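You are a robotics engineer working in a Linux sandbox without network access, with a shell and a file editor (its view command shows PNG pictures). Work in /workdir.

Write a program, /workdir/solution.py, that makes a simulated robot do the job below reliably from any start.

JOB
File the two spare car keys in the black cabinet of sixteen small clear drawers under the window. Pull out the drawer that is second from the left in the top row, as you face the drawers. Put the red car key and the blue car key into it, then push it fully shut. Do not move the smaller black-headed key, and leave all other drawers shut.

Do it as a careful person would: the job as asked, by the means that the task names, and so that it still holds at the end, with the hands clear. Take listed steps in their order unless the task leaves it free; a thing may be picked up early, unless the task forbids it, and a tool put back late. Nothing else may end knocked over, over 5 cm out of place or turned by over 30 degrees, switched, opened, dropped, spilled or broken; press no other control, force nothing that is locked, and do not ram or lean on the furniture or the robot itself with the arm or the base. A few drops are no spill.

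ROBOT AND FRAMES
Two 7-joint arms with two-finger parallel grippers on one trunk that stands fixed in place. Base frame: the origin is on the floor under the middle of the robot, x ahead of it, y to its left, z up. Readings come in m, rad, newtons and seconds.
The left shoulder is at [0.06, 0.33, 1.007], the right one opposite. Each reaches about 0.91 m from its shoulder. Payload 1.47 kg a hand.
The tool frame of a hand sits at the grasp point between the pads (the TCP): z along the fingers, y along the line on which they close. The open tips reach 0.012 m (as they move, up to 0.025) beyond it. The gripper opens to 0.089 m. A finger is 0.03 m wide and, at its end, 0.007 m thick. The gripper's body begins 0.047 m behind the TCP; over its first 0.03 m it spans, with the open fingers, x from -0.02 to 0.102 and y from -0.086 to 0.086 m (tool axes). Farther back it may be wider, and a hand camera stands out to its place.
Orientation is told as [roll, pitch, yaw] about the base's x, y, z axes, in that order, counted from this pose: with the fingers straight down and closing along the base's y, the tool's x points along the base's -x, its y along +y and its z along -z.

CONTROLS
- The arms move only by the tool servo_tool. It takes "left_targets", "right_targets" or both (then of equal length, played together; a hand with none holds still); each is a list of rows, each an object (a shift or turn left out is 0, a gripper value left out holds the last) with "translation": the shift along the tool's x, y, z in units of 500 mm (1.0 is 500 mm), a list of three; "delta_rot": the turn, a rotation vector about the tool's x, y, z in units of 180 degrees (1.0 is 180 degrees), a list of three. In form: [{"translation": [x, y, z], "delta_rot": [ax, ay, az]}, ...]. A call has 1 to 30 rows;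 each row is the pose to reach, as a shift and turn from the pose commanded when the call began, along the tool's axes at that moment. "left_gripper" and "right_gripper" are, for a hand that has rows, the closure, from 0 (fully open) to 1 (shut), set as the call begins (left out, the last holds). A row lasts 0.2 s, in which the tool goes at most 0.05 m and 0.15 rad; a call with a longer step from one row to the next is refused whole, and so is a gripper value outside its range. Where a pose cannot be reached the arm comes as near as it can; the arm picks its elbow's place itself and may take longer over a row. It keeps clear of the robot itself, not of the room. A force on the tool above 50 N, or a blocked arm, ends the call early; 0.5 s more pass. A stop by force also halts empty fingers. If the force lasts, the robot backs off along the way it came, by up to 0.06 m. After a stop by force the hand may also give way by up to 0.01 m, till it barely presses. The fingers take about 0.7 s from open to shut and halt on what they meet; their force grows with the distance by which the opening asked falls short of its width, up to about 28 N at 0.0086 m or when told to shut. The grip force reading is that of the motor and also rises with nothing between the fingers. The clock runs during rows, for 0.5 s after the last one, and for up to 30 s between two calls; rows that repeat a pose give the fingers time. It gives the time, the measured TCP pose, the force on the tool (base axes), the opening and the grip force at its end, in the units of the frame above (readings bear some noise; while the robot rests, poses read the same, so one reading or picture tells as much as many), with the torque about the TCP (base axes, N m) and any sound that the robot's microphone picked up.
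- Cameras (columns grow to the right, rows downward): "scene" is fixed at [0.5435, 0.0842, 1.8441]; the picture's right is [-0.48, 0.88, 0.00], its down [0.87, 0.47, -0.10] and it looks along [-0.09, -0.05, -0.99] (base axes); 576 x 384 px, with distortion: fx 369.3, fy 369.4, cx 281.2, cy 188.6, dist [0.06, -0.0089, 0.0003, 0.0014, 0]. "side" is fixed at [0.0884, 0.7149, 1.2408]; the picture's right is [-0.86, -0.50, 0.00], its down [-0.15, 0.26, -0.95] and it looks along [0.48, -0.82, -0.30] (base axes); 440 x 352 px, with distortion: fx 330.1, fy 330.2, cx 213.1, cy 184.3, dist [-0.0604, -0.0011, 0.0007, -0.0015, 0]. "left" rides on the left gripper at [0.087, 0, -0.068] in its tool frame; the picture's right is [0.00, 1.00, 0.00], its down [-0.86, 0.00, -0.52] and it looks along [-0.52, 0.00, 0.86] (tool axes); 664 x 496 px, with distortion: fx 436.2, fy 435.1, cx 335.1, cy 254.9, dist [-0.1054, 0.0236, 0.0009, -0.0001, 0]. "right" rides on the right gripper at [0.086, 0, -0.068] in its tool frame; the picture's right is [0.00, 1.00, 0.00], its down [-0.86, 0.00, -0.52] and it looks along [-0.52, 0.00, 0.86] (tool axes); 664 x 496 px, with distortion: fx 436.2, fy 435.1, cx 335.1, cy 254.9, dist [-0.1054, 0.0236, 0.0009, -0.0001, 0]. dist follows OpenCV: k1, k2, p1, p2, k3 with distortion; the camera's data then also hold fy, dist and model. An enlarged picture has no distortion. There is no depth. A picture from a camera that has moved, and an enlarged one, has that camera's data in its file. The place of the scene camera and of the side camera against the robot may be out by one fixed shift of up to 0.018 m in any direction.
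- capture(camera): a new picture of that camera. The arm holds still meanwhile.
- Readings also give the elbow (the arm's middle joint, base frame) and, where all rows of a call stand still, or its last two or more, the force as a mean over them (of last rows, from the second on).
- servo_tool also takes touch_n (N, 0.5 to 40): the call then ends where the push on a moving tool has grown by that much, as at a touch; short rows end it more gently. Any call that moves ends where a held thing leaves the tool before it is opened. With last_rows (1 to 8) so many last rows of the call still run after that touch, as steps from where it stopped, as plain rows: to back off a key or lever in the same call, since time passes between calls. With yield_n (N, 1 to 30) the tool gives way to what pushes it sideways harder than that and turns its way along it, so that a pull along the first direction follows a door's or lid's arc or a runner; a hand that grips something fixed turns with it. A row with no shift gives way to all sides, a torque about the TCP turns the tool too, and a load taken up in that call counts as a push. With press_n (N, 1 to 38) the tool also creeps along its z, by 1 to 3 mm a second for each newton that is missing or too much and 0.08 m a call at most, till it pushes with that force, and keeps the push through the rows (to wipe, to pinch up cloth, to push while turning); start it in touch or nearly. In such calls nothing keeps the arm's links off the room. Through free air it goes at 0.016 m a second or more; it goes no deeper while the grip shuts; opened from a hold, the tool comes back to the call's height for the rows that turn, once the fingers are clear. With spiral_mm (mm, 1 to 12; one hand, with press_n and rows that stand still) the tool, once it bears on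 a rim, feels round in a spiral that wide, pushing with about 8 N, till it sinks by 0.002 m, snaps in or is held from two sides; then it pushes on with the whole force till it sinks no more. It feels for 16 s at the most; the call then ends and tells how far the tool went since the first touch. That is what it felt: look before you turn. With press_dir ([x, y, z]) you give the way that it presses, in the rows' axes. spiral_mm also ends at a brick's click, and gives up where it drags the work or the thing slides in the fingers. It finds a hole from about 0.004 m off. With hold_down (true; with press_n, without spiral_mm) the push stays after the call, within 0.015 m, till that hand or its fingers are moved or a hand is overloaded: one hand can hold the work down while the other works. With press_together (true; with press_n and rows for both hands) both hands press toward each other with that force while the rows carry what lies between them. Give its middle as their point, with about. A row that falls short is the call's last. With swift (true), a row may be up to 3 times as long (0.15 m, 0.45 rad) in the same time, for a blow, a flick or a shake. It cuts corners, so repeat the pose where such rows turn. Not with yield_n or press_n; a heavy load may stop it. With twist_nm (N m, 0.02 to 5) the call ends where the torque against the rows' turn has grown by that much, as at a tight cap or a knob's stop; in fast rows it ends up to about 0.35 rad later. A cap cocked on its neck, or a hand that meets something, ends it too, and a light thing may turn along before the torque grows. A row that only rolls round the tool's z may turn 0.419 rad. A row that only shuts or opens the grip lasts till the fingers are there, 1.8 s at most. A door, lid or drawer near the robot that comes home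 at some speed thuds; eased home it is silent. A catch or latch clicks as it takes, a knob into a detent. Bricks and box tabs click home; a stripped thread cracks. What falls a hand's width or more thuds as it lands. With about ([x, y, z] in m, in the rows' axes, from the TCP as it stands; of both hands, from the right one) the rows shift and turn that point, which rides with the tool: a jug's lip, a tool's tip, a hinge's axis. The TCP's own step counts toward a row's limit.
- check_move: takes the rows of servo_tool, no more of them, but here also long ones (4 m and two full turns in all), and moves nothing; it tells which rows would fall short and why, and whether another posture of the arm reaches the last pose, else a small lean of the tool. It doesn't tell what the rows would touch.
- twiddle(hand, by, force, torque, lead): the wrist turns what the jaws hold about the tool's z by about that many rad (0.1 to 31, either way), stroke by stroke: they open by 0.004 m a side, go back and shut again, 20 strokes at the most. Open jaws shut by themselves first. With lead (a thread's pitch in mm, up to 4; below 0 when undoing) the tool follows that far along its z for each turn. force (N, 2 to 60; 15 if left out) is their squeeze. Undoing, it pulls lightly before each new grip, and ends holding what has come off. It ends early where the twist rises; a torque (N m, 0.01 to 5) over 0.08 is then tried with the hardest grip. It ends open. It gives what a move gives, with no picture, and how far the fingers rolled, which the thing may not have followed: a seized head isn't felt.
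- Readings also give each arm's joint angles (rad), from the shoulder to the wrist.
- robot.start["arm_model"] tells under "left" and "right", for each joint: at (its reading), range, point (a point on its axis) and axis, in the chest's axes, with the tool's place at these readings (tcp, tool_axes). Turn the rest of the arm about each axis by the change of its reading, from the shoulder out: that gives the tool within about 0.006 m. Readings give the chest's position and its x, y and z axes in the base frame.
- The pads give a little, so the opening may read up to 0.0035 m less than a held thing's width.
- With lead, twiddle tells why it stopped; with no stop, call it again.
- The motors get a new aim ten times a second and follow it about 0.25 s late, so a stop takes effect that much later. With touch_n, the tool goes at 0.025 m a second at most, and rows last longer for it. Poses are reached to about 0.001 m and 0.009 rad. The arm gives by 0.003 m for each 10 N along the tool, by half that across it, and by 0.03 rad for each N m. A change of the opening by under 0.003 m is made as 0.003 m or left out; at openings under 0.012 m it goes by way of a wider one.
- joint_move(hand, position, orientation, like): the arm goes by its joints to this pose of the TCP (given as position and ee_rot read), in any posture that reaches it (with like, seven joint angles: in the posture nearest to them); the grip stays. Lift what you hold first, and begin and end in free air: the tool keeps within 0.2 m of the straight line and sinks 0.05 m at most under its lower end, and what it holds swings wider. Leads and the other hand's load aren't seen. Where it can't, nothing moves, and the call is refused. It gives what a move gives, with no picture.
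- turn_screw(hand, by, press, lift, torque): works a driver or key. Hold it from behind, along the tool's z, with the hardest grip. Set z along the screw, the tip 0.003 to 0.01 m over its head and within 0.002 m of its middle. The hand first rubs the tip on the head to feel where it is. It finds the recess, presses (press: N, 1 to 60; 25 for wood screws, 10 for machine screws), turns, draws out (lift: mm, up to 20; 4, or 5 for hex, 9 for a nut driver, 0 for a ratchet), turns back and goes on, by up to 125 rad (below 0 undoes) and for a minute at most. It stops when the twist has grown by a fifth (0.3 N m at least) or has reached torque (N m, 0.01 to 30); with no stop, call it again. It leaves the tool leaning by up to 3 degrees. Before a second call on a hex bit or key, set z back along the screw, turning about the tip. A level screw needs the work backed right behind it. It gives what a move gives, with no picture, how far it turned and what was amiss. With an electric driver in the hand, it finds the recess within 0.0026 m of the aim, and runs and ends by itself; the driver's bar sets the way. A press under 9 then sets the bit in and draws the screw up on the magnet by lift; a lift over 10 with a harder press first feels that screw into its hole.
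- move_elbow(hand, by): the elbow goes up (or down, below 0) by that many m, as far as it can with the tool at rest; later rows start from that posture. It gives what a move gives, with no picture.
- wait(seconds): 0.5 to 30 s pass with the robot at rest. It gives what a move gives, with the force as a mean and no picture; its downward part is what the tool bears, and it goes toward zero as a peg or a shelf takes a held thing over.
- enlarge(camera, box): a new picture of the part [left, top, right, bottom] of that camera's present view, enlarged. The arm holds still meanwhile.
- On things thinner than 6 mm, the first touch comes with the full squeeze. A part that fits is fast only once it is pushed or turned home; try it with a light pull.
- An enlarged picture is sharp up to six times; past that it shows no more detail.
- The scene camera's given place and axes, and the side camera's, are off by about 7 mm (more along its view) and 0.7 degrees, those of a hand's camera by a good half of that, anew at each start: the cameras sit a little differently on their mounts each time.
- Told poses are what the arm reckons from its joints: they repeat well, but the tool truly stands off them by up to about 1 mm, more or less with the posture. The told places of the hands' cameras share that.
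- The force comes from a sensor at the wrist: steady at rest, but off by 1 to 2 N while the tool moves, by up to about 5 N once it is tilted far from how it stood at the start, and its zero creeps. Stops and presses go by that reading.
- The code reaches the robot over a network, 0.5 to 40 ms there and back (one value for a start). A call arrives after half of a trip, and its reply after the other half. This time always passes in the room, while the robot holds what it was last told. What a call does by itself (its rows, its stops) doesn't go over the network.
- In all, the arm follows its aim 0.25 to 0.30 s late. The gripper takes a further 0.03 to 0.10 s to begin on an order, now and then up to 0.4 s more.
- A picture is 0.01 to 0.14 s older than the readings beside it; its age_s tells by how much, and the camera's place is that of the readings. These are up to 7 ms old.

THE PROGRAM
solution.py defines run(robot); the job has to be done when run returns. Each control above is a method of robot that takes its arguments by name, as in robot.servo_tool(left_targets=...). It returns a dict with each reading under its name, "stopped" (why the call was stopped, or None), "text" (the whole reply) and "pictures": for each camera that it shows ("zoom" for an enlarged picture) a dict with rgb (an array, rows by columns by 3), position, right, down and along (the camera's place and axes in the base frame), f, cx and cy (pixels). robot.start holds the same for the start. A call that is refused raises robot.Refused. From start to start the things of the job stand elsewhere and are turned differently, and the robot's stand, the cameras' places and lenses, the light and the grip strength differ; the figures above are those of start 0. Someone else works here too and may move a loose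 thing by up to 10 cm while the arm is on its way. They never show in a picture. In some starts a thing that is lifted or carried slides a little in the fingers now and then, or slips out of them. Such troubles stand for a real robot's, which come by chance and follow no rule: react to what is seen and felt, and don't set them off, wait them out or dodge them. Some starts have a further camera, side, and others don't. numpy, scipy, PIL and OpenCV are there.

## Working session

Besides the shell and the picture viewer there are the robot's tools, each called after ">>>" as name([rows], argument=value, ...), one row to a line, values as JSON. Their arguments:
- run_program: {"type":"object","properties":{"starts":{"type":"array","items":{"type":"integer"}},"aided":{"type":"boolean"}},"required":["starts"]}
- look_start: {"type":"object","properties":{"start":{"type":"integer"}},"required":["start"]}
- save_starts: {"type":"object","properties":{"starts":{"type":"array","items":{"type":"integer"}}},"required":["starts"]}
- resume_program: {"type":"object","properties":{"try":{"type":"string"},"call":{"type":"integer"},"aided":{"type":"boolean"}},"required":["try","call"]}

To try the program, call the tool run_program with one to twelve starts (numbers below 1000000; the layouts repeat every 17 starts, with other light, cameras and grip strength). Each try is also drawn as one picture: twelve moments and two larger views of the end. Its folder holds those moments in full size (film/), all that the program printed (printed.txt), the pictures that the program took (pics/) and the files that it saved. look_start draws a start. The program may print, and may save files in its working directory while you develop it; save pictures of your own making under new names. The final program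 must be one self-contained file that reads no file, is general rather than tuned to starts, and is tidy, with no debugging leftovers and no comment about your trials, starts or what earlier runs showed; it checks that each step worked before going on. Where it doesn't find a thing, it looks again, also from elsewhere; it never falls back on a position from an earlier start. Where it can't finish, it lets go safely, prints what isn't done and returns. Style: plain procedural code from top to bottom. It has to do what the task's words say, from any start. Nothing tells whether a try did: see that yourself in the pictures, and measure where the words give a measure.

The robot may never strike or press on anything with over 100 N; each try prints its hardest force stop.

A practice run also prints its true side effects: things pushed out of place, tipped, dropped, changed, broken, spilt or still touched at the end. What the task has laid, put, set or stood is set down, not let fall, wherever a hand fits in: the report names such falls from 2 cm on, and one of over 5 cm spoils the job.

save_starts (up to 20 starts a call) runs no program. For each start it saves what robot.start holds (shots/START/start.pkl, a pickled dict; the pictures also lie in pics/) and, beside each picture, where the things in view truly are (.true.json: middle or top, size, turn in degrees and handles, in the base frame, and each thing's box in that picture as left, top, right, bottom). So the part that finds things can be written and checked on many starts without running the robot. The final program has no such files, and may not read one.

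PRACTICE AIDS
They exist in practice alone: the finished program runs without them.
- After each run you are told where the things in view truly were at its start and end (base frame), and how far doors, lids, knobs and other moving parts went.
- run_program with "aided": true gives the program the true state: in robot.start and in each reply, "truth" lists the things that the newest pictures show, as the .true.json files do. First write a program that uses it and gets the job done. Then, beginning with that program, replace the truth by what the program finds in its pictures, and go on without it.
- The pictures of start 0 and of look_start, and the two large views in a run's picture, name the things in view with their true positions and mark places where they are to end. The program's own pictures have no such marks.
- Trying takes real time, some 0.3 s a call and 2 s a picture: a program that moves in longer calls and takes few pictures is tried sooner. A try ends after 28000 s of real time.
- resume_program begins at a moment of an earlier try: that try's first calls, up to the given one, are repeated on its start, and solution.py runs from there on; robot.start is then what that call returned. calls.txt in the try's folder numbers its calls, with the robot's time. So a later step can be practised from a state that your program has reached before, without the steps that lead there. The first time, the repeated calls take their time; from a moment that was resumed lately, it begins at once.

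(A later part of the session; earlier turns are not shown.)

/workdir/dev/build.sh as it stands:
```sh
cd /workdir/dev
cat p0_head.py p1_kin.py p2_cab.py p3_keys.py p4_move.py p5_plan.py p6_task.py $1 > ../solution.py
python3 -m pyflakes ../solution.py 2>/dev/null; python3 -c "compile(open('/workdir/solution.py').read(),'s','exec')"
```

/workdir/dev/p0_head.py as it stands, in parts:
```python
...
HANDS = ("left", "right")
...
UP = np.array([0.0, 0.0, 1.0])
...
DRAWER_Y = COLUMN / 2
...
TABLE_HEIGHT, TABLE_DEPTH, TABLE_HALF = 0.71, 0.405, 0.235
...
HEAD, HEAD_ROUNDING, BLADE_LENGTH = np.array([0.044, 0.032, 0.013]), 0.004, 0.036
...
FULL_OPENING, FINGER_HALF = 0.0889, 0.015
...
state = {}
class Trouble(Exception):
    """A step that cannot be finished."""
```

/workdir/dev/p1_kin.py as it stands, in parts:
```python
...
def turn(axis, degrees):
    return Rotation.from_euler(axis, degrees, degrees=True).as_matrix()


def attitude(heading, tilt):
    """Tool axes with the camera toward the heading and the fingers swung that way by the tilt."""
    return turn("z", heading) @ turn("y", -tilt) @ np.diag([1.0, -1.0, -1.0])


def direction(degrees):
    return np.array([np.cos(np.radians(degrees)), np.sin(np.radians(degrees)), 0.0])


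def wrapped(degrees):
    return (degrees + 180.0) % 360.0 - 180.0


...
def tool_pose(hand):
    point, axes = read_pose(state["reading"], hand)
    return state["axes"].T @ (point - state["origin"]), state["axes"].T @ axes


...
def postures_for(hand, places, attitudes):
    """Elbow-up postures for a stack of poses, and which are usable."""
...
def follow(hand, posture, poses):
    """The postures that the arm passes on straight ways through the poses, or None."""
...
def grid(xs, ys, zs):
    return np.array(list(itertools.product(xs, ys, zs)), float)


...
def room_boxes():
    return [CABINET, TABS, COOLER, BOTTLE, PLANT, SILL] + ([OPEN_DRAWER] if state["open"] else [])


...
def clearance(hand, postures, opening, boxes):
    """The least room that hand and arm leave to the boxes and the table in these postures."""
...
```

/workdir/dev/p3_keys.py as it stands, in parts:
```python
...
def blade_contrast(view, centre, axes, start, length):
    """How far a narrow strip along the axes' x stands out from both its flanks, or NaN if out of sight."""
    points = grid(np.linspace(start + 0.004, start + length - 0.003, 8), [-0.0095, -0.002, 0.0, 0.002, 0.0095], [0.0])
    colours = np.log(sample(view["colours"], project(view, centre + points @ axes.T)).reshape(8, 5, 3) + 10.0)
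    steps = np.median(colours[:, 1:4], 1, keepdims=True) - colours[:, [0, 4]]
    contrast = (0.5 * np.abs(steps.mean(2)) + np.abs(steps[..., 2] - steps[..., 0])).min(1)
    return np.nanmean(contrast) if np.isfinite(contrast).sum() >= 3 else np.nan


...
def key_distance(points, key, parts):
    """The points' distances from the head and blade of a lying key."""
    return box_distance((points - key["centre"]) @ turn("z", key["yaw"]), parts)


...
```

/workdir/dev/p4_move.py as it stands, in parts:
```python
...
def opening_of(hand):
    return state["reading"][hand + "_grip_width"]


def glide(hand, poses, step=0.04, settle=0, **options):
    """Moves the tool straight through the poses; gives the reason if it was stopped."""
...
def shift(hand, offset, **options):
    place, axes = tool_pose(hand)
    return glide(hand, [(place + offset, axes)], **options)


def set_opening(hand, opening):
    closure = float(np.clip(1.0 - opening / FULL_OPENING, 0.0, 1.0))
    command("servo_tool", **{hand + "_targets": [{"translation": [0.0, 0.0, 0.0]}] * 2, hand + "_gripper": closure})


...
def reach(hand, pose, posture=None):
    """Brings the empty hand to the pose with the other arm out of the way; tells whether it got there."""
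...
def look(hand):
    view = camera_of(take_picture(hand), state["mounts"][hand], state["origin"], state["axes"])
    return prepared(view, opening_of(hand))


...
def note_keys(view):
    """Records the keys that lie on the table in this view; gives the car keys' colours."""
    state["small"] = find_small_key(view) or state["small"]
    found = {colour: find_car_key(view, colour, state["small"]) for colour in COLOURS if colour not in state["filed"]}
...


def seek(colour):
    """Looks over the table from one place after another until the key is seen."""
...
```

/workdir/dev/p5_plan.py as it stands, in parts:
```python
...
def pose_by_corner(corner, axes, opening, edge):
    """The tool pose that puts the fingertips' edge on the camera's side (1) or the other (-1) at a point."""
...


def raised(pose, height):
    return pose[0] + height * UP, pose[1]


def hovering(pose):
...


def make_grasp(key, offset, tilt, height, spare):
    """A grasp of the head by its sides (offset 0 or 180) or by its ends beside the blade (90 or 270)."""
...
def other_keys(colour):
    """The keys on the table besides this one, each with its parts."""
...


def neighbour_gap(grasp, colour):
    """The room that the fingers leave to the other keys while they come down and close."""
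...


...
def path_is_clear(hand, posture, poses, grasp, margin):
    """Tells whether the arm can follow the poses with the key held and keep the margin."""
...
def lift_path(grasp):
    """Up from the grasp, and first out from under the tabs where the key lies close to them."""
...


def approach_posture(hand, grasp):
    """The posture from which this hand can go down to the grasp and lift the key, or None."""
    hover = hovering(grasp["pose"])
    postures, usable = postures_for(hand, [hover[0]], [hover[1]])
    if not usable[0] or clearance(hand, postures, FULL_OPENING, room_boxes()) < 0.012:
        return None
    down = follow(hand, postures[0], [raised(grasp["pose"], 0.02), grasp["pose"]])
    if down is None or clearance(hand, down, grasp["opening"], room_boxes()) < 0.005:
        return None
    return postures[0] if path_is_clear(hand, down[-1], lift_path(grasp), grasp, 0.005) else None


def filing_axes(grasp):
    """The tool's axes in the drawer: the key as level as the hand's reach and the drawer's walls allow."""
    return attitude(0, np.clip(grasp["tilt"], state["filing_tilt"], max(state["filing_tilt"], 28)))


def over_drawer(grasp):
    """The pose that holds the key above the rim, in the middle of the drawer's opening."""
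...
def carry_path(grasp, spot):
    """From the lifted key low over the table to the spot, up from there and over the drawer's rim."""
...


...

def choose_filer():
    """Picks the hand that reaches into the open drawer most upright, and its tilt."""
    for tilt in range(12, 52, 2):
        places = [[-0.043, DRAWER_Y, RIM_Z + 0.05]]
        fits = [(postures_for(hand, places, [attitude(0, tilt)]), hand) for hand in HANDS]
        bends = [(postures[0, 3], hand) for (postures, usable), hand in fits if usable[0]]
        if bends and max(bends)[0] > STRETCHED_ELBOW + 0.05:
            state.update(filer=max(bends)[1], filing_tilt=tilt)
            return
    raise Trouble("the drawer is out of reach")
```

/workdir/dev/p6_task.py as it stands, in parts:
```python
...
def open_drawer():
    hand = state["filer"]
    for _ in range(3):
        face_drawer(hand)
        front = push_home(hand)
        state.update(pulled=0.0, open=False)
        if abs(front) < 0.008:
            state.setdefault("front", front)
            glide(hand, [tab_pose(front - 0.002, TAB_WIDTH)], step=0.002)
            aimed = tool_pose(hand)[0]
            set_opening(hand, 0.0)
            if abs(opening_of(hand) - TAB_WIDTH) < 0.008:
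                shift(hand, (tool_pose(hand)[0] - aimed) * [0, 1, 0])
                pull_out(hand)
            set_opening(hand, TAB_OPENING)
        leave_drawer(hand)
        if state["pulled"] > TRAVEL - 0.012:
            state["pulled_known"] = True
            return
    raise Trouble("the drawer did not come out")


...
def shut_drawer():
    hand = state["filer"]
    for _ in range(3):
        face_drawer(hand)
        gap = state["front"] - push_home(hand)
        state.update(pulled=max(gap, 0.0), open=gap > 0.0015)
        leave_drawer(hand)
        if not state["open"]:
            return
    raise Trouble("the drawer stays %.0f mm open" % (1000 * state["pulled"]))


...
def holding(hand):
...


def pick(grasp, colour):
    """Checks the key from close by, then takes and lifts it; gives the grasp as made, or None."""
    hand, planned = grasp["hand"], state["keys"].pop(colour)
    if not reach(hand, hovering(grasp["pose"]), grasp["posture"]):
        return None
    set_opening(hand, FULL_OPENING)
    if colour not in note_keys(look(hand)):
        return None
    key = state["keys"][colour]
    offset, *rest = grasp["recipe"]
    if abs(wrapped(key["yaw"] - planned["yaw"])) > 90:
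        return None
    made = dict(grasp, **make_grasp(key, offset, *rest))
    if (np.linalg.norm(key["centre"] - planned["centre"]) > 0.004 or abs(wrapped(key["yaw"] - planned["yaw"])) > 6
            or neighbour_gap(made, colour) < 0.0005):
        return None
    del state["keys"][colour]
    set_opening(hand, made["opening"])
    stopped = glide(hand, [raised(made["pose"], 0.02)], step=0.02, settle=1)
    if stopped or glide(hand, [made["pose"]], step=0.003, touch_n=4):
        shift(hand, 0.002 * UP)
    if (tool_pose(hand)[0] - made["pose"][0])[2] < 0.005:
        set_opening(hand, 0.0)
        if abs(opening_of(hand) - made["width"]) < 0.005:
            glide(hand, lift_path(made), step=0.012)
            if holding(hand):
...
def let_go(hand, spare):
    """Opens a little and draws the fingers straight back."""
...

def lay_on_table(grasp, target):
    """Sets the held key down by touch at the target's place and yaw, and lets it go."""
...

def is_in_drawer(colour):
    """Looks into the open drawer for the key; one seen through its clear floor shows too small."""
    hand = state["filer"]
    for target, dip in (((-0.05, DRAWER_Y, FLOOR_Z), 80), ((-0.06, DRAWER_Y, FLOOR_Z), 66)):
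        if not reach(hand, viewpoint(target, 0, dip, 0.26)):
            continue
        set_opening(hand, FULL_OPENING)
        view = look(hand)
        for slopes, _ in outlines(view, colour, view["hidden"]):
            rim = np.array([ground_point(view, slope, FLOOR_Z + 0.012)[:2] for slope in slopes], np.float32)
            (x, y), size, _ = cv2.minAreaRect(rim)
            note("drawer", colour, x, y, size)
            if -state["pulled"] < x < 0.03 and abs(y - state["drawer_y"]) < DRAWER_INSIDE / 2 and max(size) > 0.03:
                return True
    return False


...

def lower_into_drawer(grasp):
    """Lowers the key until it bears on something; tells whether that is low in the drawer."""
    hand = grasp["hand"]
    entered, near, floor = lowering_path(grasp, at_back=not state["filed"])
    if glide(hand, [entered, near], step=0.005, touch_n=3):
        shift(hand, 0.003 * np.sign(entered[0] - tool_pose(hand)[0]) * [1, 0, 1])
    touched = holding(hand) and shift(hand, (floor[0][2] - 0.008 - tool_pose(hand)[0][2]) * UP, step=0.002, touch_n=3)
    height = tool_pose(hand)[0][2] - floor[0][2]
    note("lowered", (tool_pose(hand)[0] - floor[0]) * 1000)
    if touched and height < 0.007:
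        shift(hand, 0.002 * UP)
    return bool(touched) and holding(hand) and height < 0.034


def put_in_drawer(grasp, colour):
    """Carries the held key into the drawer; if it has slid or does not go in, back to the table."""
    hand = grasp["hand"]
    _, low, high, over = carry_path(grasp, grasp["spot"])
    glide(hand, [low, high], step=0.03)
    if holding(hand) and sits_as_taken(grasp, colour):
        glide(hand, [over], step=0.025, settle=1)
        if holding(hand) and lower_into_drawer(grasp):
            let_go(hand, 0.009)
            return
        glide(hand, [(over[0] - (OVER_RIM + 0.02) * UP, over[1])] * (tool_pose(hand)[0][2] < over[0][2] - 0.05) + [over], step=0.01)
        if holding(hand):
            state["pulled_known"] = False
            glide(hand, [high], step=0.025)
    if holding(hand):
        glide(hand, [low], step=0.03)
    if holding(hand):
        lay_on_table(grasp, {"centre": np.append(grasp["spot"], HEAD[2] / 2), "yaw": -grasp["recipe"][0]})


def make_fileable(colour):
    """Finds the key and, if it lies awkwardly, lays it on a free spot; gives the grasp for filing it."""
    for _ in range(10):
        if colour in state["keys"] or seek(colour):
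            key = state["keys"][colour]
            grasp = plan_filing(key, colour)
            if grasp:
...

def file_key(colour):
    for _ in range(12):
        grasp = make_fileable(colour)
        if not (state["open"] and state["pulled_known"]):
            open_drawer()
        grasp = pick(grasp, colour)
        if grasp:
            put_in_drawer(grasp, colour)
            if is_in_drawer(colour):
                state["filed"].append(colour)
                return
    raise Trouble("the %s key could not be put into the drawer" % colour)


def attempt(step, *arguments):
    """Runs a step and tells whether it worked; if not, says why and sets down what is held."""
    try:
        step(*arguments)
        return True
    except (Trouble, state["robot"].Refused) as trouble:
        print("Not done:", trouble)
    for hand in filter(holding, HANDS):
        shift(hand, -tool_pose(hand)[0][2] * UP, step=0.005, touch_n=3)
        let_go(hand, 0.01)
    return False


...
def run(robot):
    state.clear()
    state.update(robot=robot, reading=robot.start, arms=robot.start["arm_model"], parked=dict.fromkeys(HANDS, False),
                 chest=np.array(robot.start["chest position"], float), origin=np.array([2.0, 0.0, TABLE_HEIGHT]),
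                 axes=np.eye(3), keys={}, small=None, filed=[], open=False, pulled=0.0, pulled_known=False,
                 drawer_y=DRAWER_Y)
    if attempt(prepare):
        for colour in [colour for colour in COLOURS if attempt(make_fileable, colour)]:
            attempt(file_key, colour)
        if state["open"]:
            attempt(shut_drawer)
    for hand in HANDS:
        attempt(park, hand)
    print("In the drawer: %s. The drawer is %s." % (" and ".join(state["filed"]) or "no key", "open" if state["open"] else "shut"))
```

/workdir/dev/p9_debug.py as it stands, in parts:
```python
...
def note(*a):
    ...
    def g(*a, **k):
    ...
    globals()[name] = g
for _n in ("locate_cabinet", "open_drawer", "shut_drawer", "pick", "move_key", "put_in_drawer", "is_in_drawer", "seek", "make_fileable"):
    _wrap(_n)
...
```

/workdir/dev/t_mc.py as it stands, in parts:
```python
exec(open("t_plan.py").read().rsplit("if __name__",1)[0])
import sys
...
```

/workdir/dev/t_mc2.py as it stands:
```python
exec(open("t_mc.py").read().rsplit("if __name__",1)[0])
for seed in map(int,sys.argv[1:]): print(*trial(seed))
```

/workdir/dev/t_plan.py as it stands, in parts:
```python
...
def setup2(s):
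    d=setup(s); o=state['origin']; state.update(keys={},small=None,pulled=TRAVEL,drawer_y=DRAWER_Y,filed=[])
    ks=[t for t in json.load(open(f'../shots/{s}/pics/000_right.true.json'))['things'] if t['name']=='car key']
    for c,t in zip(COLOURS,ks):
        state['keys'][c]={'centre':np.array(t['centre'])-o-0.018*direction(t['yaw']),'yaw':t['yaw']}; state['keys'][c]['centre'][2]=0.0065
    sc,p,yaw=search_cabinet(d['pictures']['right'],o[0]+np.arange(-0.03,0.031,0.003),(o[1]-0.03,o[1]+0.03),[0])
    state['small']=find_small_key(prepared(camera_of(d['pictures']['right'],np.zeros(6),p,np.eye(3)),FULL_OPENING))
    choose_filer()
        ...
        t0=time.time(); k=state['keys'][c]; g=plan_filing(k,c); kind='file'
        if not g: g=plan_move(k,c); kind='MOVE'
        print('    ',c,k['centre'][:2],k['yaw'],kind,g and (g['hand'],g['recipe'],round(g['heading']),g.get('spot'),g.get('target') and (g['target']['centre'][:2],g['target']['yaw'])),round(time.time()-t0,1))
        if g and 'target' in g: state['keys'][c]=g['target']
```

```bash
cd /workdir/dev; python3 - <<'E'
s=open('p3_keys.py').read()
s=s.replace("return np.nanmean(contrast) if","return np.nanmedian(contrast) if")
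open('p3_keys.py','w').write(s)

s=open('p5_plan.py').read()
old=s[s.index('def approach_posture('):s.index('def filing_axes(')]
new='''def way_down(hand, pose, opening):
    """The postures in which this hand comes down from hovering to the pose, or None."""
    hover = hovering(pose)
    if any(hand == tried and np.linalg.norm(hover[0] - place) < 0.008 for tried, place in state["unreached"]):
        return None
    postures, usable = postures_for(hand, [hover[0]], [hover[1]])
    if not usable[0] or clearance(hand, postures, FULL_OPENING, room_boxes()) < 0.012:
        return None
    down = follow(hand, postures[0], [raised(pose, 0.02), pose])
    return down if down is not None and clearance(hand, down, opening, room_boxes()) > 0.005 else None


def approach_posture(hand, grasp):
    """The posture from which this hand can go down to the grasp and lift the key, or None."""
    down = way_down(hand, grasp["pose"], grasp["opening"])
    return down[0] if down is not None and path_is_clear(hand, down[-1], lift_path(grasp), grasp, 0.005) else None


'''
s=s.replace(old,new)
s=s.replace('''def choose_filer():''','''def plan_drag(key, colour):
    """A way to draw a key that no grasp fits into the open, with the shut fingertips on its head, or None."""
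    body = key["centre"] + grid(np.linspace(-0.022, 0.058, 9), [-0.016, 0.0, 0.016], [0.0]) @ turn("z", key["yaw"]).T
    for away in (180, 215, 145, 250, 110):
        offset = 0.06 * direction(away)
        swept = body + np.linspace(0, 1, 13)[:, None, None] * offset
        gaps = np.min([key_distance(swept, *other).min(1) for other in other_keys(colour)] + [np.ones(13)], 0)
        x, y, _ = key["centre"] + offset
        if x < 0.06 - TABLE_DEPTH or abs(y) > TABLE_HALF - 0.04 or gaps[1:].min() < min(gaps[0], 0.015):
            continue
        for tilt, heading, hand in itertools.product((45, 55, 62), (0, -20, 20), HANDS):
            pose = pose_by_corner(key["centre"] + HEAD[2] / 2 * UP, attitude(heading, tilt), 0.0, -1)
            down = way_down(hand, pose, 0.0)
            passed = None if down is None else follow(hand, down[-1], [(pose[0] + offset, pose[1])])
            if passed is not None and clearance(hand, passed, 0.0, room_boxes()) > 0.005:
                return {"hand": hand, "posture": down[0], "pose": pose, "offset": offset}
    return None


def choose_filer():''')
open('p5_plan.py','w').write(s)

s=open('p6_task.py').read()
old=s[s.index('def pick('):s.index('    del state["keys"][colour]\n    set_opening(hand, made')]
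new='''def hover_over(plan, colour):
    """Goes above the key and looks again; gives the key if it still lies as the plan has it."""
    hand, planned = plan["hand"], state["keys"][colour]
    if not reach(hand, hovering(plan["pose"]), plan["posture"]):
        state["unreached"].append((hand, hovering(plan["pose"])[0]))
        return None
    set_opening(hand, FULL_OPENING)
    del state["keys"][colour]
    if colour not in note_keys(look(hand)):
        return None
    key = state["keys"][colour]
    moved, turned = np.linalg.norm(key["centre"] - planned["centre"]), abs(wrapped(key["yaw"] - planned["yaw"]))
    return key if moved < 0.0045 and turned < 6 else None


def pick(grasp, colour):
    """Checks the key from close by, then takes and lifts it; gives the grasp as made, or None."""
    hand, key = grasp["hand"], hover_over(grasp, colour)
    if key is None:
        return None
    made = dict(grasp, **make_grasp(key, *grasp["recipe"]))
    if neighbour_gap(made, colour) < 0.0005:
        return None
'''
s=s.replace(old,new)
s=s.replace('''def is_in_drawer(''','''def drag_key(plan, colour):
    hand, pose = plan["hand"], plan["pose"]
    if hover_over(plan, colour) is None:
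        return
    del state["keys"][colour]
    set_opening(hand, 0.0)
    glide(hand, [raised(pose, 0.015)], step=0.02, settle=1)
    if glide(hand, [raised(pose, -0.004)], step=0.002, touch_n=3):
        shift(hand, plan["offset"], step=0.005, press_n=4, press_dir=(-pose[1].T @ UP).tolist())
    glide(hand, [raised(tool_pose(hand), 0.012), hovering(tool_pose(hand))], step=0.02)


def is_in_drawer(''')
old=s[s.index('def lower_into_drawer('):s.index('def file_key(')]
new='''def lower_into_drawer(grasp):
    """Lowers the key until it bears on something and lets go if that is low in the drawer; else comes up again."""
    hand, over = grasp["hand"], over_drawer(grasp)
    entered, near, floor = lowering_path(grasp, at_back=not state["filed"])
    if glide(hand, [entered, near], step=0.005, touch_n=3):
        shift(hand, 0.003 * np.sign(over[0] - tool_pose(hand)[0]) * [1, 0, 1])
    if holding(hand):
        touched = shift(hand, (floor[0][2] - 0.008 - tool_pose(hand)[0][2]) * UP, step=0.002, touch_n=3)
        height = tool_pose(hand)[0][2] - floor[0][2]
        note("lowered", (tool_pose(hand)[0] - floor[0]) * 1000)
        if touched and holding(hand) and height < 0.034:
            if height < 0.007:
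                shift(hand, 0.002 * UP)
            let_go(hand, 0.009)
            return
        state["ready"] = False
    glide(hand, [(np.append(over[0][:2], tool_pose(hand)[0][2] + 0.005), over[1]), over], step=0.01)


def put_in_drawer(grasp, colour):
    """Carries the held key into the drawer; if it has slid or does not go in, back to the table."""
    hand = grasp["hand"]
    _, low, high, over = carry_path(grasp, grasp["spot"])
    glide(hand, [low, high], step=0.035)
    if holding(hand) and sits_as_taken(grasp, colour):
        glide(hand, [over], step=0.03, settle=1)
        if holding(hand):
            lower_into_drawer(grasp)
    if holding(hand):
        glide(hand, [high, low], step=0.03)
    if holding(hand):
        lay_on_table(grasp, {"centre": np.append(grasp["spot"], HEAD[2] / 2), "yaw": -grasp["recipe"][0]})


def make_room(colour):
    """Brings the key, or else the car key next to it, to a better place; tells whether a way was found."""
    centre = state["keys"][colour]["centre"]
    near = [name for name, key in state["keys"].items() if name != colour and np.linalg.norm(key["centre"] - centre) < 0.1]
    for planner, mover in [(plan_move, move_key)] + [(plan_drag, drag_key)] * (not state["open"]):
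        for name in [colour] + near:
            plan = planner(state["keys"][name], name)
            if plan:
                mover(plan, name)
                return True
    return False


def make_fileable(colour):
    """Finds the key and, if it lies awkwardly, lays it on a free spot; gives the grasp for filing it."""
    for _ in range(12):
        if colour in state["keys"] or seek(colour):
            grasp = plan_filing(state["keys"][colour], colour)
            if grasp:
                return grasp
            if make_room(colour):
                continue
        if not state["open"]:
            break
        shut_drawer()
    raise Trouble("the %s key %s" % (colour, "cannot be taken" if colour in state["keys"] else "was not found"))


'''
s=s.replace(old,new)
s=s.replace('if not (state["open"] and state["pulled_known"]):','if not state["ready"]:')
s=s.replace('state["pulled_known"] = True','state["ready"] = True').replace('pulled_known=False,\n                 drawer_y=DRAWER_Y)','ready=False,\n                 drawer_y=DRAWER_Y, unreached=[])')
s=s.replace('''        state.update(pulled=max(gap, 0.0), open=gap > 0.0015)''','''        state.update(pulled=max(gap, 0.0), open=gap > 0.0015, ready=False, unreached=[])''')
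s=s.replace('except (Trouble, state["robot"].Refused)','except (Trouble, ValueError, state["robot"].Refused)')
s=s.replace("for _ in range(12):\n        grasp = make_fileable","for _ in range(16):\n        grasp = make_fileable")
open('p6_task.py','w').write(s)
s=open('p9_debug.py').read()
s=s.replace('"move_key", ','"move_key", "drag_key", ')
open('p9_debug.py','w').write(s)
s=open('t_plan.py').read()
s=s.replace("filed=[])","filed=[],unreached=[])")
open('t_plan.py','w').write(s)
s=open('t_mc.py').read()
s=s.replace("""    if g:
        h=g""","""    if not g:
        state['open']=False; g=plan_drag(k,colour)
        if g: res='drag %s %s'%(g['hand'],g['offset'][:2].round(2))
    if g:
        h=g""")
open('t_mc.py','w').write(s)
E
OMP_NUM_THREADS=1 python3 t_mc2.py 60 98 149 251 307 313
cat > p9_force.py <<'E'


_pm, _pf, _pd, _sat = plan_move, plan_filing, plan_drag, sits_as_taken
_forced = {"drag": 1, "seat": 1}
def plan_move(key, colour):
    return None if _forced["drag"] and colour == "red" else _pm(key, colour)
def plan_filing(key, colour):
    return None if _forced["drag"] and colour == "red" else _pf(key, colour)
_dk = drag_key
def drag_key(plan, colour):
    _dk(plan, colour)
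    if colour not in state["keys"]: _forced["drag"] = 0
def sits_as_taken(grasp, colour):
    r = _sat(grasp, colour)
    if _forced["seat"]:
        _forced["seat"] = 0
        return False
    return r
_lp = lowering_path
_bad = [1]
def lowering_path(grasp, at_back):
    p = _lp(grasp, at_back)
    if _bad[0] and not at_back:
        _bad[0] = 0
        return [(q[0] + [-0.03, 0, 0], q[1]) for q in p]
    return p
E
sh build.sh "p9_debug.py p9_force.py"
```

```text
60 9 red drag left [-0.06  0.  ] [-0.04  0.19] -149 -0.017 0.104 2.6
98 13 red drag left [-0.05 -0.03] [-0.08  0.22] 74 -0.055 0.111 1.2
149 13 red drag left [-0.06  0.  ] [-0.07  0.12] 122 -0.044 0.013 2.4
251 13 red drag left [-0.05 -0.03] [-0.05  0.22] 80 -0.028 0.118 1.0
307 1 blue none [-0.02 -0.11] 85 -0.007 0.097 4.9
313 7 red drag left [-0.06  0.  ] [-0.05  0.15] -130 -0.028 0.076 2.8
```

>>> run_program(starts=[7,13])

```text
start 7: the program ran to its end; ended at 243 s after 155 calls; force stops 0; side effects: none; picture: runs/009_start7/film.png
truly, at the start (base frame, m): top second sundries cabinet drawer middle [0.81, 0.059, 0.958], slid to 0.0 (shut 0.0, open 0.125); car key middle [0.659, 0.203, 0.716], turned -137.0 degrees; top second sundries cabinet drawer inside top [0.811, 0.059, 0.941], turned -90.0 degrees; car key middle [0.49, -0.115, 0.716], turned 139.0 degrees
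truly, at the end (base frame, m): top second sundries cabinet drawer middle [0.81, 0.059, 0.958], slid to -0.0 (shut 0.0, open 0.125); car key middle [0.819, 0.058, 0.947], turned -179.0 degrees; car key middle [0.778, 0.059, 0.952], turned 180.0 degrees
truly, parts that move: top second sundries cabinet drawer slides from 0 (shut) to 125 (open) mm: 0 at the start, 0 to 124.8 on the way, -0 at the end; top third sundries cabinet drawer slides from 0 (shut) to 125 (open) mm: 0 at the start, 0 to 0 on the way, 0 at the end; top right sundries cabinet drawer slides from 0 (shut) to 125 (open) mm: 0 at the start, 0 to 0 on the way, 0 at the end; second third sundries cabinet drawer slides from 0 (shut) to 125 (open) mm: 0 at the start, 0 to 0 on the way, 0 at the end; second right sundries cabinet drawer slides from 0 (shut) to 125 (open) mm: 0 at the start, 0 to 0 on the way, 0 at the end; second second sundries cabinet drawer slides from 0 (shut) to 125 (open) mm: 0 at the start, 0 to 0 on the way, 0 at the end; third third sundries cabinet drawer slides from 0 (shut) to 125 (open) mm: 0 at the start, 0 to 0 on the way, 0 at the end; third right sundries cabinet drawer slides from 0 (shut) to 125 (open) mm: 0 at the start, 0 to 0 on the way, 0 at the end
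In the drawer: red and blue. The drawer is shut.

start 13: the program ran to its end; ended at 269 s after 176 calls; force stops 1, the hardest at 61 N; side effects: none; picture: runs/009_start13/film.png
truly, at the start (base frame, m): top second sundries cabinet drawer middle [0.91, -0.091, 0.958], slid to 0.0 (shut 0.0, open 0.125); car key middle [0.786, 0.057, 0.716], turned 101.0 degrees; top second sundries cabinet drawer inside top [0.912, -0.091, 0.941], turned -90.0 degrees; car key middle [0.743, -0.083, 0.716], turned 35.0 degrees
truly, at the end (base frame, m): top second sundries cabinet drawer middle [0.91, -0.091, 0.958], slid to -0.0 (shut 0.0, open 0.125); car key middle [0.918, -0.091, 0.948], turned 180.0 degrees; car key middle [0.882, -0.091, 0.952], turned -2.0 degrees
truly, parts that move: top second sundries cabinet drawer slides from 0 (shut) to 125 (open) mm: 0 at the start, 0 to 124.8 on the way, -0 at the end; top third sundries cabinet drawer slides from 0 (shut) to 125 (open) mm: 0 at the start, 0 to 0 on the way, 0 at the end; top right sundries cabinet drawer slides from 0 (shut) to 125 (open) mm: 0 at the start, 0 to 0 on the way, 0 at the end; second third sundries cabinet drawer slides from 0 (shut) to 125 (open) mm: 0 at the start, 0 to 0 on the way, 0 at the end; second second sundries cabinet drawer slides from 0 (shut) to 125 (open) mm: 0 at the start, 0 to 0 on the way, 0 at the end; second right sundries cabinet drawer slides from 0 (shut) to 125 (open) mm: 0 at the start, 0 to 0 on the way, 0 at the end; top left sundries cabinet drawer slides from 0 (shut) to 125 (open) mm: 0 at the start, 0 to 0 on the way, 0 at the end; third third sundries cabinet drawer slides from 0 (shut) to 125 (open) mm: 0 at the start,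 0 to 0 on the way, 0 at the end
In the drawer: red and blue. The drawer is shut.
```

```bash
cd /workdir; python3 dev/summ.py runs/009_*; for s in 7 13; do sed -n '/> drag_key/,/< seek/p' runs/009_start$s/log.txt | grep -v "small\|picture\|blue" | cut -c1-135 | head -14; done; grep -B7 -A3 "stopped" runs/009_start13/log.txt | grep -B7 -A3 "above\|50 N\|blocked\|limit" | cut -c1-260
```

```text
009_start13 seek DRAG seek move R(180,10) move B(0,20) open p-1.4 R(180,28) s2 notin seek R(180,28) s2 h7 B(0,28) s1 h13 STOP@162:  stopped in row 5 (right hand): the force on the tool passed its limit at 61 N (the readi shut p-1.4 | F4.2@34 small 2mm/5
009_start7 seek DRAG seek move R-miss seek open p-0.8 R(180,12) s0 notin seek R(180,12) s0 h4 B(180,12) s0 h13 shut p-1.0 | F3.6@34 small 2mm/0
   > drag_key red
     25 joint r t 42.8 [-486.7 -431.2  490.7] F [0.3, -0.1, 0.5] w 0.0888 0.1   
     26 joint l t 45.9 [-272.4  203.4  265.3] F [-0.7, -1.0, 0.8] w 0.0888 0.0   
     27 joint l t 48.0 [-121.5  203.6  115.6] F [-1.1, -0.7, 0.9] w 0.0888 0.0   
     28 servo l t 49.0 [-121.9  204.   115.6] F [-1.0, -0.5, 0.8] w 0.0888 0.1   
     < find_car_key red {'centre': array([-0.065,  0.204,  0.006]), 'yaw': -136.7573, 'misfit': 0.0003, 'ends': [np.float32(0.13278836)
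     31 servo l t 51.7 [-121.9  204.   115.6] F [-0.6, -0.5, 0.8] w 0.0 20.3   
     32 servo l t 53.3 [-72.6 204.6  54.5] F [-0.9, -0.7, 0.3] w 0.0 20.0   
     33 servo l t 55.7 [-71.9 204.   41.7] F [-1.0, -0.8, 1.3] w 0.0 21.7 {'touch_n': 3} stopped in row 9 (left hand): the force on the
     34 servo l t 58.7 [-121.3  169.    41.8] F [-0.7, -0.6, 3.5] w 0.0 22.1   
     35 servo l t 60.2 [-171.2  169.4  114.8] F [-0.7, -0.5, 0.6] w 0.0 20.0   
   < drag_key red None
   > seek red
     36 joint l t 63.1 [-322.4   -0.4  395.7] F [-0.3, -0.7, 0.3] w 0.0 20.3   
   > drag_key red
     25 joint r t 40.3 [-586.7 -280.4  491.5] F [0.3, 0.0, -0.2] w 0.0889 0.0   
     26 joint l t 42.3 [-477.5  299.6  411.7] F [0.3, 0.1, -0.3] w 0.0889 0.1   
     27 joint l t 44.8 [-103.4  180.   116.1] F [0.7, 0.4, -0.7] w 0.0889 0.0   
     28 servo l t 45.7 [-103.7  179.8  115.7] F [0.5, 0.2, -0.6] w 0.0889 0.0   
     < find_car_key red {'centre': array([-0.049,  0.18 ,  0.006]), 'yaw': 100.2047, 'misfit': 0.0003, 'ends': [np.float32(0.6073006), 
     31 servo l t 48.4 [-103.7  180.1  115.7] F [0.8, 0.2, -0.4] w 0.0 22.9   
     32 servo l t 49.9 [-54.  179.3  55.8] F [0.9, 0.3, -0.2] w 0.0 23.2   
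     33 servo l t 52.3 [-53.6 179.3  42.4] F [0.3, 0.2, 0.2] w 0.0 21.7 {'touch_n': 3} stopped in row 10 (left hand): the force on the 
     34 servo l t 55.3 [-112.9  179.6   42.5] F [1.8, 0.7, 3.7] w 0.0 21.8   
     35 servo l t 57.0 [-163.4  179.7  113.5] F [0.5, 0.1, -0.6] w 0.0 22.8   
   < drag_key red None
   > seek red
     36 joint l t 59.2 [-322.3   -0.3  395.4] F [0.6, 0.2, -0.4] w 0.0 22.6   
   seat 0.0010000000000000321
   157 servo r t 234.6 [-82.9  50.3 347.9] F [-0.5, 0.2, -1.2] w 0.0319 28.1   
   158 servo r t 237.1 [-103.4   49.8  317.1] F [0.0, 0.0, -1.3] w 0.0319 27.7 {'touch_n': 3} stopped in row 10 (right hand): the force on the tool changed by as much as was asked; the commanded pose now lies on the row's line, as far along as the tool got 
   159 servo r t 238.0 [-100.6   49.8  320.4] F [-0.6, -0.4, -1.1] w 0.0319 28.4   
   160 servo r t 243.6 [-99.6  49.7 275. ] F [1.0, 0.4, -1.4] w 0.0319 28.0 {'touch_n': 3} stopped in row 25 (right hand): the force on the tool changed by as much as was asked; the commanded pose now lies on the row's line, as far along as the tool got 
   lowered [ 0.706 -0.053 12.799]
   161 servo r t 244.7 [-100.6   49.5  276.7] F [0.2, 0.6, -0.6] w 0.0407 0.1   
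   162 servo r t 246.0 [-102.6   45.7  284.1] F [1.9, 1.0, -0.7] w 0.0407 0.2  stopped in row 5 (right hand): the force on the tool passed its limit at 61 N (the readings are from after the stop); the commanded pose is now the measured one 
 < put_in_drawer blue None
 > is_in_drawer blue
   163 joint r t 247.4 [-115.6   47.9  378.3] F [-0.7, 0.3, -1.7] w 0.0381 0.0   
```

```bash
cd /workdir/dev; for s in 7 13; do grep "find_car_key red" ../runs/009_start$s/log.txt | sed -n 2,3p | cut -c1-100; done; python3 - <<'E'
s=open('p6_task.py').read()
old=s[s.index('def lower_into_drawer('):s.index('def put_in_drawer(')]
new='''def lower_into_drawer(grasp):
    """Lowers the key until it bears on something, lets go if that is low in the drawer, and comes back up."""
    hand, over = grasp["hand"], over_drawer(grasp)
    entered, near, floor = lowering_path(grasp, at_back=not state["filed"])
    if glide(hand, [entered, near], step=0.005, touch_n=3):
        shift(hand, 0.004 * np.sign(over[0] - tool_pose(hand)[0]) * [1, 0, 1])
    above = tool_pose(hand)
    if holding(hand):
        touched = shift(hand, (floor[0][2] - 0.008 - above[0][2]) * UP, step=0.002, touch_n=3)
        height = tool_pose(hand)[0][2] - floor[0][2]
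        note("lowered", (tool_pose(hand)[0] - floor[0]) * 1000)
        if touched and height < 0.034:
            if height < 0.007:
                shift(hand, 0.002 * UP)
            set_opening(hand, opening_of(hand) + 0.009)
        else:
            state["ready"] = False
    glide(hand, [above, raised(entered, max(0.0, above[0][2] - entered[0][2])), over], step=0.008)


'''
s=s.replace(old,new)
open('p6_task.py','w').write(s)
s=open('p5_plan.py').read()
s=s.replace('itertools.product((45, 55, 62), (0, -20, 20), HANDS)','itertools.product((45, 55, 61, 66), (0, -20, 20), HANDS)')
s=s.replace('key["centre"] + HEAD[2] / 2 * UP, attitude(heading, tilt), 0.0, -1)','key["centre"] + [-0.004, 0.0, HEAD[2] / 2], attitude(heading, tilt), 0.0, -1)')
open('p5_plan.py','w').write(s)
E
OMP_NUM_THREADS=1 python3 t_mc2.py 307 60;  sed -i 's/+ \[-0.03, 0, 0\], q\[1\]) for q in p\]/+ [-0.045, 0, 0], q[1]) for q in p]/; s/_forced = {"drag": 1, "seat": 1}/_forced = {"drag": 0, "seat": 0}/' p9_force.py; sh build.sh "p9_debug.py p9_force.py"
```

```text
     < find_car_key red {'centre': array([-0.065,  0.204,  0.006]), 'yaw': -136.7573, 'misfit': 0.00
     < find_car_key red {'centre': array([-0.113,  0.17 ,  0.006]), 'yaw': -137.0901, 'misfit': 0.00
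     < find_car_key red {'centre': array([-0.049,  0.18 ,  0.006]), 'yaw': 100.2047, 'misfit': 0.000
     < find_car_key red {'centre': array([-0.107,  0.18 ,  0.006]), 'yaw': 101.7589, 'misfit': 0.000
307 1 blue none [-0.02 -0.11] 85 -0.007 0.097 5.0
60 9 red drag left [-0.06  0.  ] [-0.04  0.19] -149 -0.017 0.104 2.3
```

>>> run_program(starts=[21])

```text
start 21: the program ran to its end; ended at 262 s after 160 calls; force stops 0; side effects: none; picture: runs/010_start21/film.png
truly, at the start (base frame, m): top second sundries cabinet drawer middle [0.86, 0.109, 0.958], slid to 0.0 (shut 0.0, open 0.125); car key middle [0.561, -0.022, 0.716], turned -67.0 degrees; top second sundries cabinet drawer inside top [0.861, 0.109, 0.941], turned -90.0 degrees; car key middle [0.543, 0.085, 0.716], turned -174.0 degrees
truly, at the end (base frame, m): top second sundries cabinet drawer middle [0.86, 0.109, 0.958], slid to 0.0 (shut 0.0, open 0.125); car key middle [0.879, 0.108, 0.947], turned -1.0 degrees; car key middle [0.838, 0.108, 0.96], turned -180.0 degrees
truly, parts that move: top second sundries cabinet drawer slides from 0 (shut) to 125 (open) mm: 0 at the start, 0 to 124.8 on the way, 0 at the end; top third sundries cabinet drawer slides from 0 (shut) to 125 (open) mm: 0 at the start, 0 to 0 on the way, 0 at the end; top right sundries cabinet drawer slides from 0 (shut) to 125 (open) mm: 0 at the start, 0 to 0 on the way, 0 at the end; second third sundries cabinet drawer slides from 0 (shut) to 125 (open) mm: 0 at the start, 0 to 0 on the way, 0 at the end; second right sundries cabinet drawer slides from 0 (shut) to 125 (open) mm: 0 at the start, 0 to 0 on the way, 0 at the end; second second sundries cabinet drawer slides from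 0 (shut) to 125 (open) mm: 0 at the start, 0 to 0 on the way, 0 at the end; third third sundries cabinet drawer slides from 0 (shut) to 125 (open) mm: 0 at the start, 0 to 0 on the way, 0 at the end; third right sundries cabinet drawer slides from 0 (shut) to 125 (open) mm: 0 at the start, 0 to 0 on the way, 0 at the end
In the drawer: red and blue. The drawer is shut.
```

```bash
cd /workdir; ls runs | tail -20; python3 dev/summ.py runs/010_*; wc -l dev/p*.py
```

```text
006_start7
007_start10
007_start12
007_start13
007_start16
007_start2
007_start5
008_start21
008_start25
008_start26
008_start28
008_start31
008_start32
008_start34
008_start35
008_start37
008_start40
009_start13
009_start7
010_start21
010_start21 seek open p-1.9 R-miss seek R(0,16) s2 h5 B(180,24) s1 h53 notin seek open p-1.8 B(180,16) s0 h13 shut p-1.5 | F4.4@35 small 2mm/0
   53 dev/p0_head.py
  164 dev/p1_kin.py
  139 dev/p2_cab.py
  147 dev/p3_keys.py
  217 dev/p4_move.py
  238 dev/p5_plan.py
  306 dev/p6_task.py
   53 dev/p9_debug.py
   26 dev/p9_force.py
 1343 total
```

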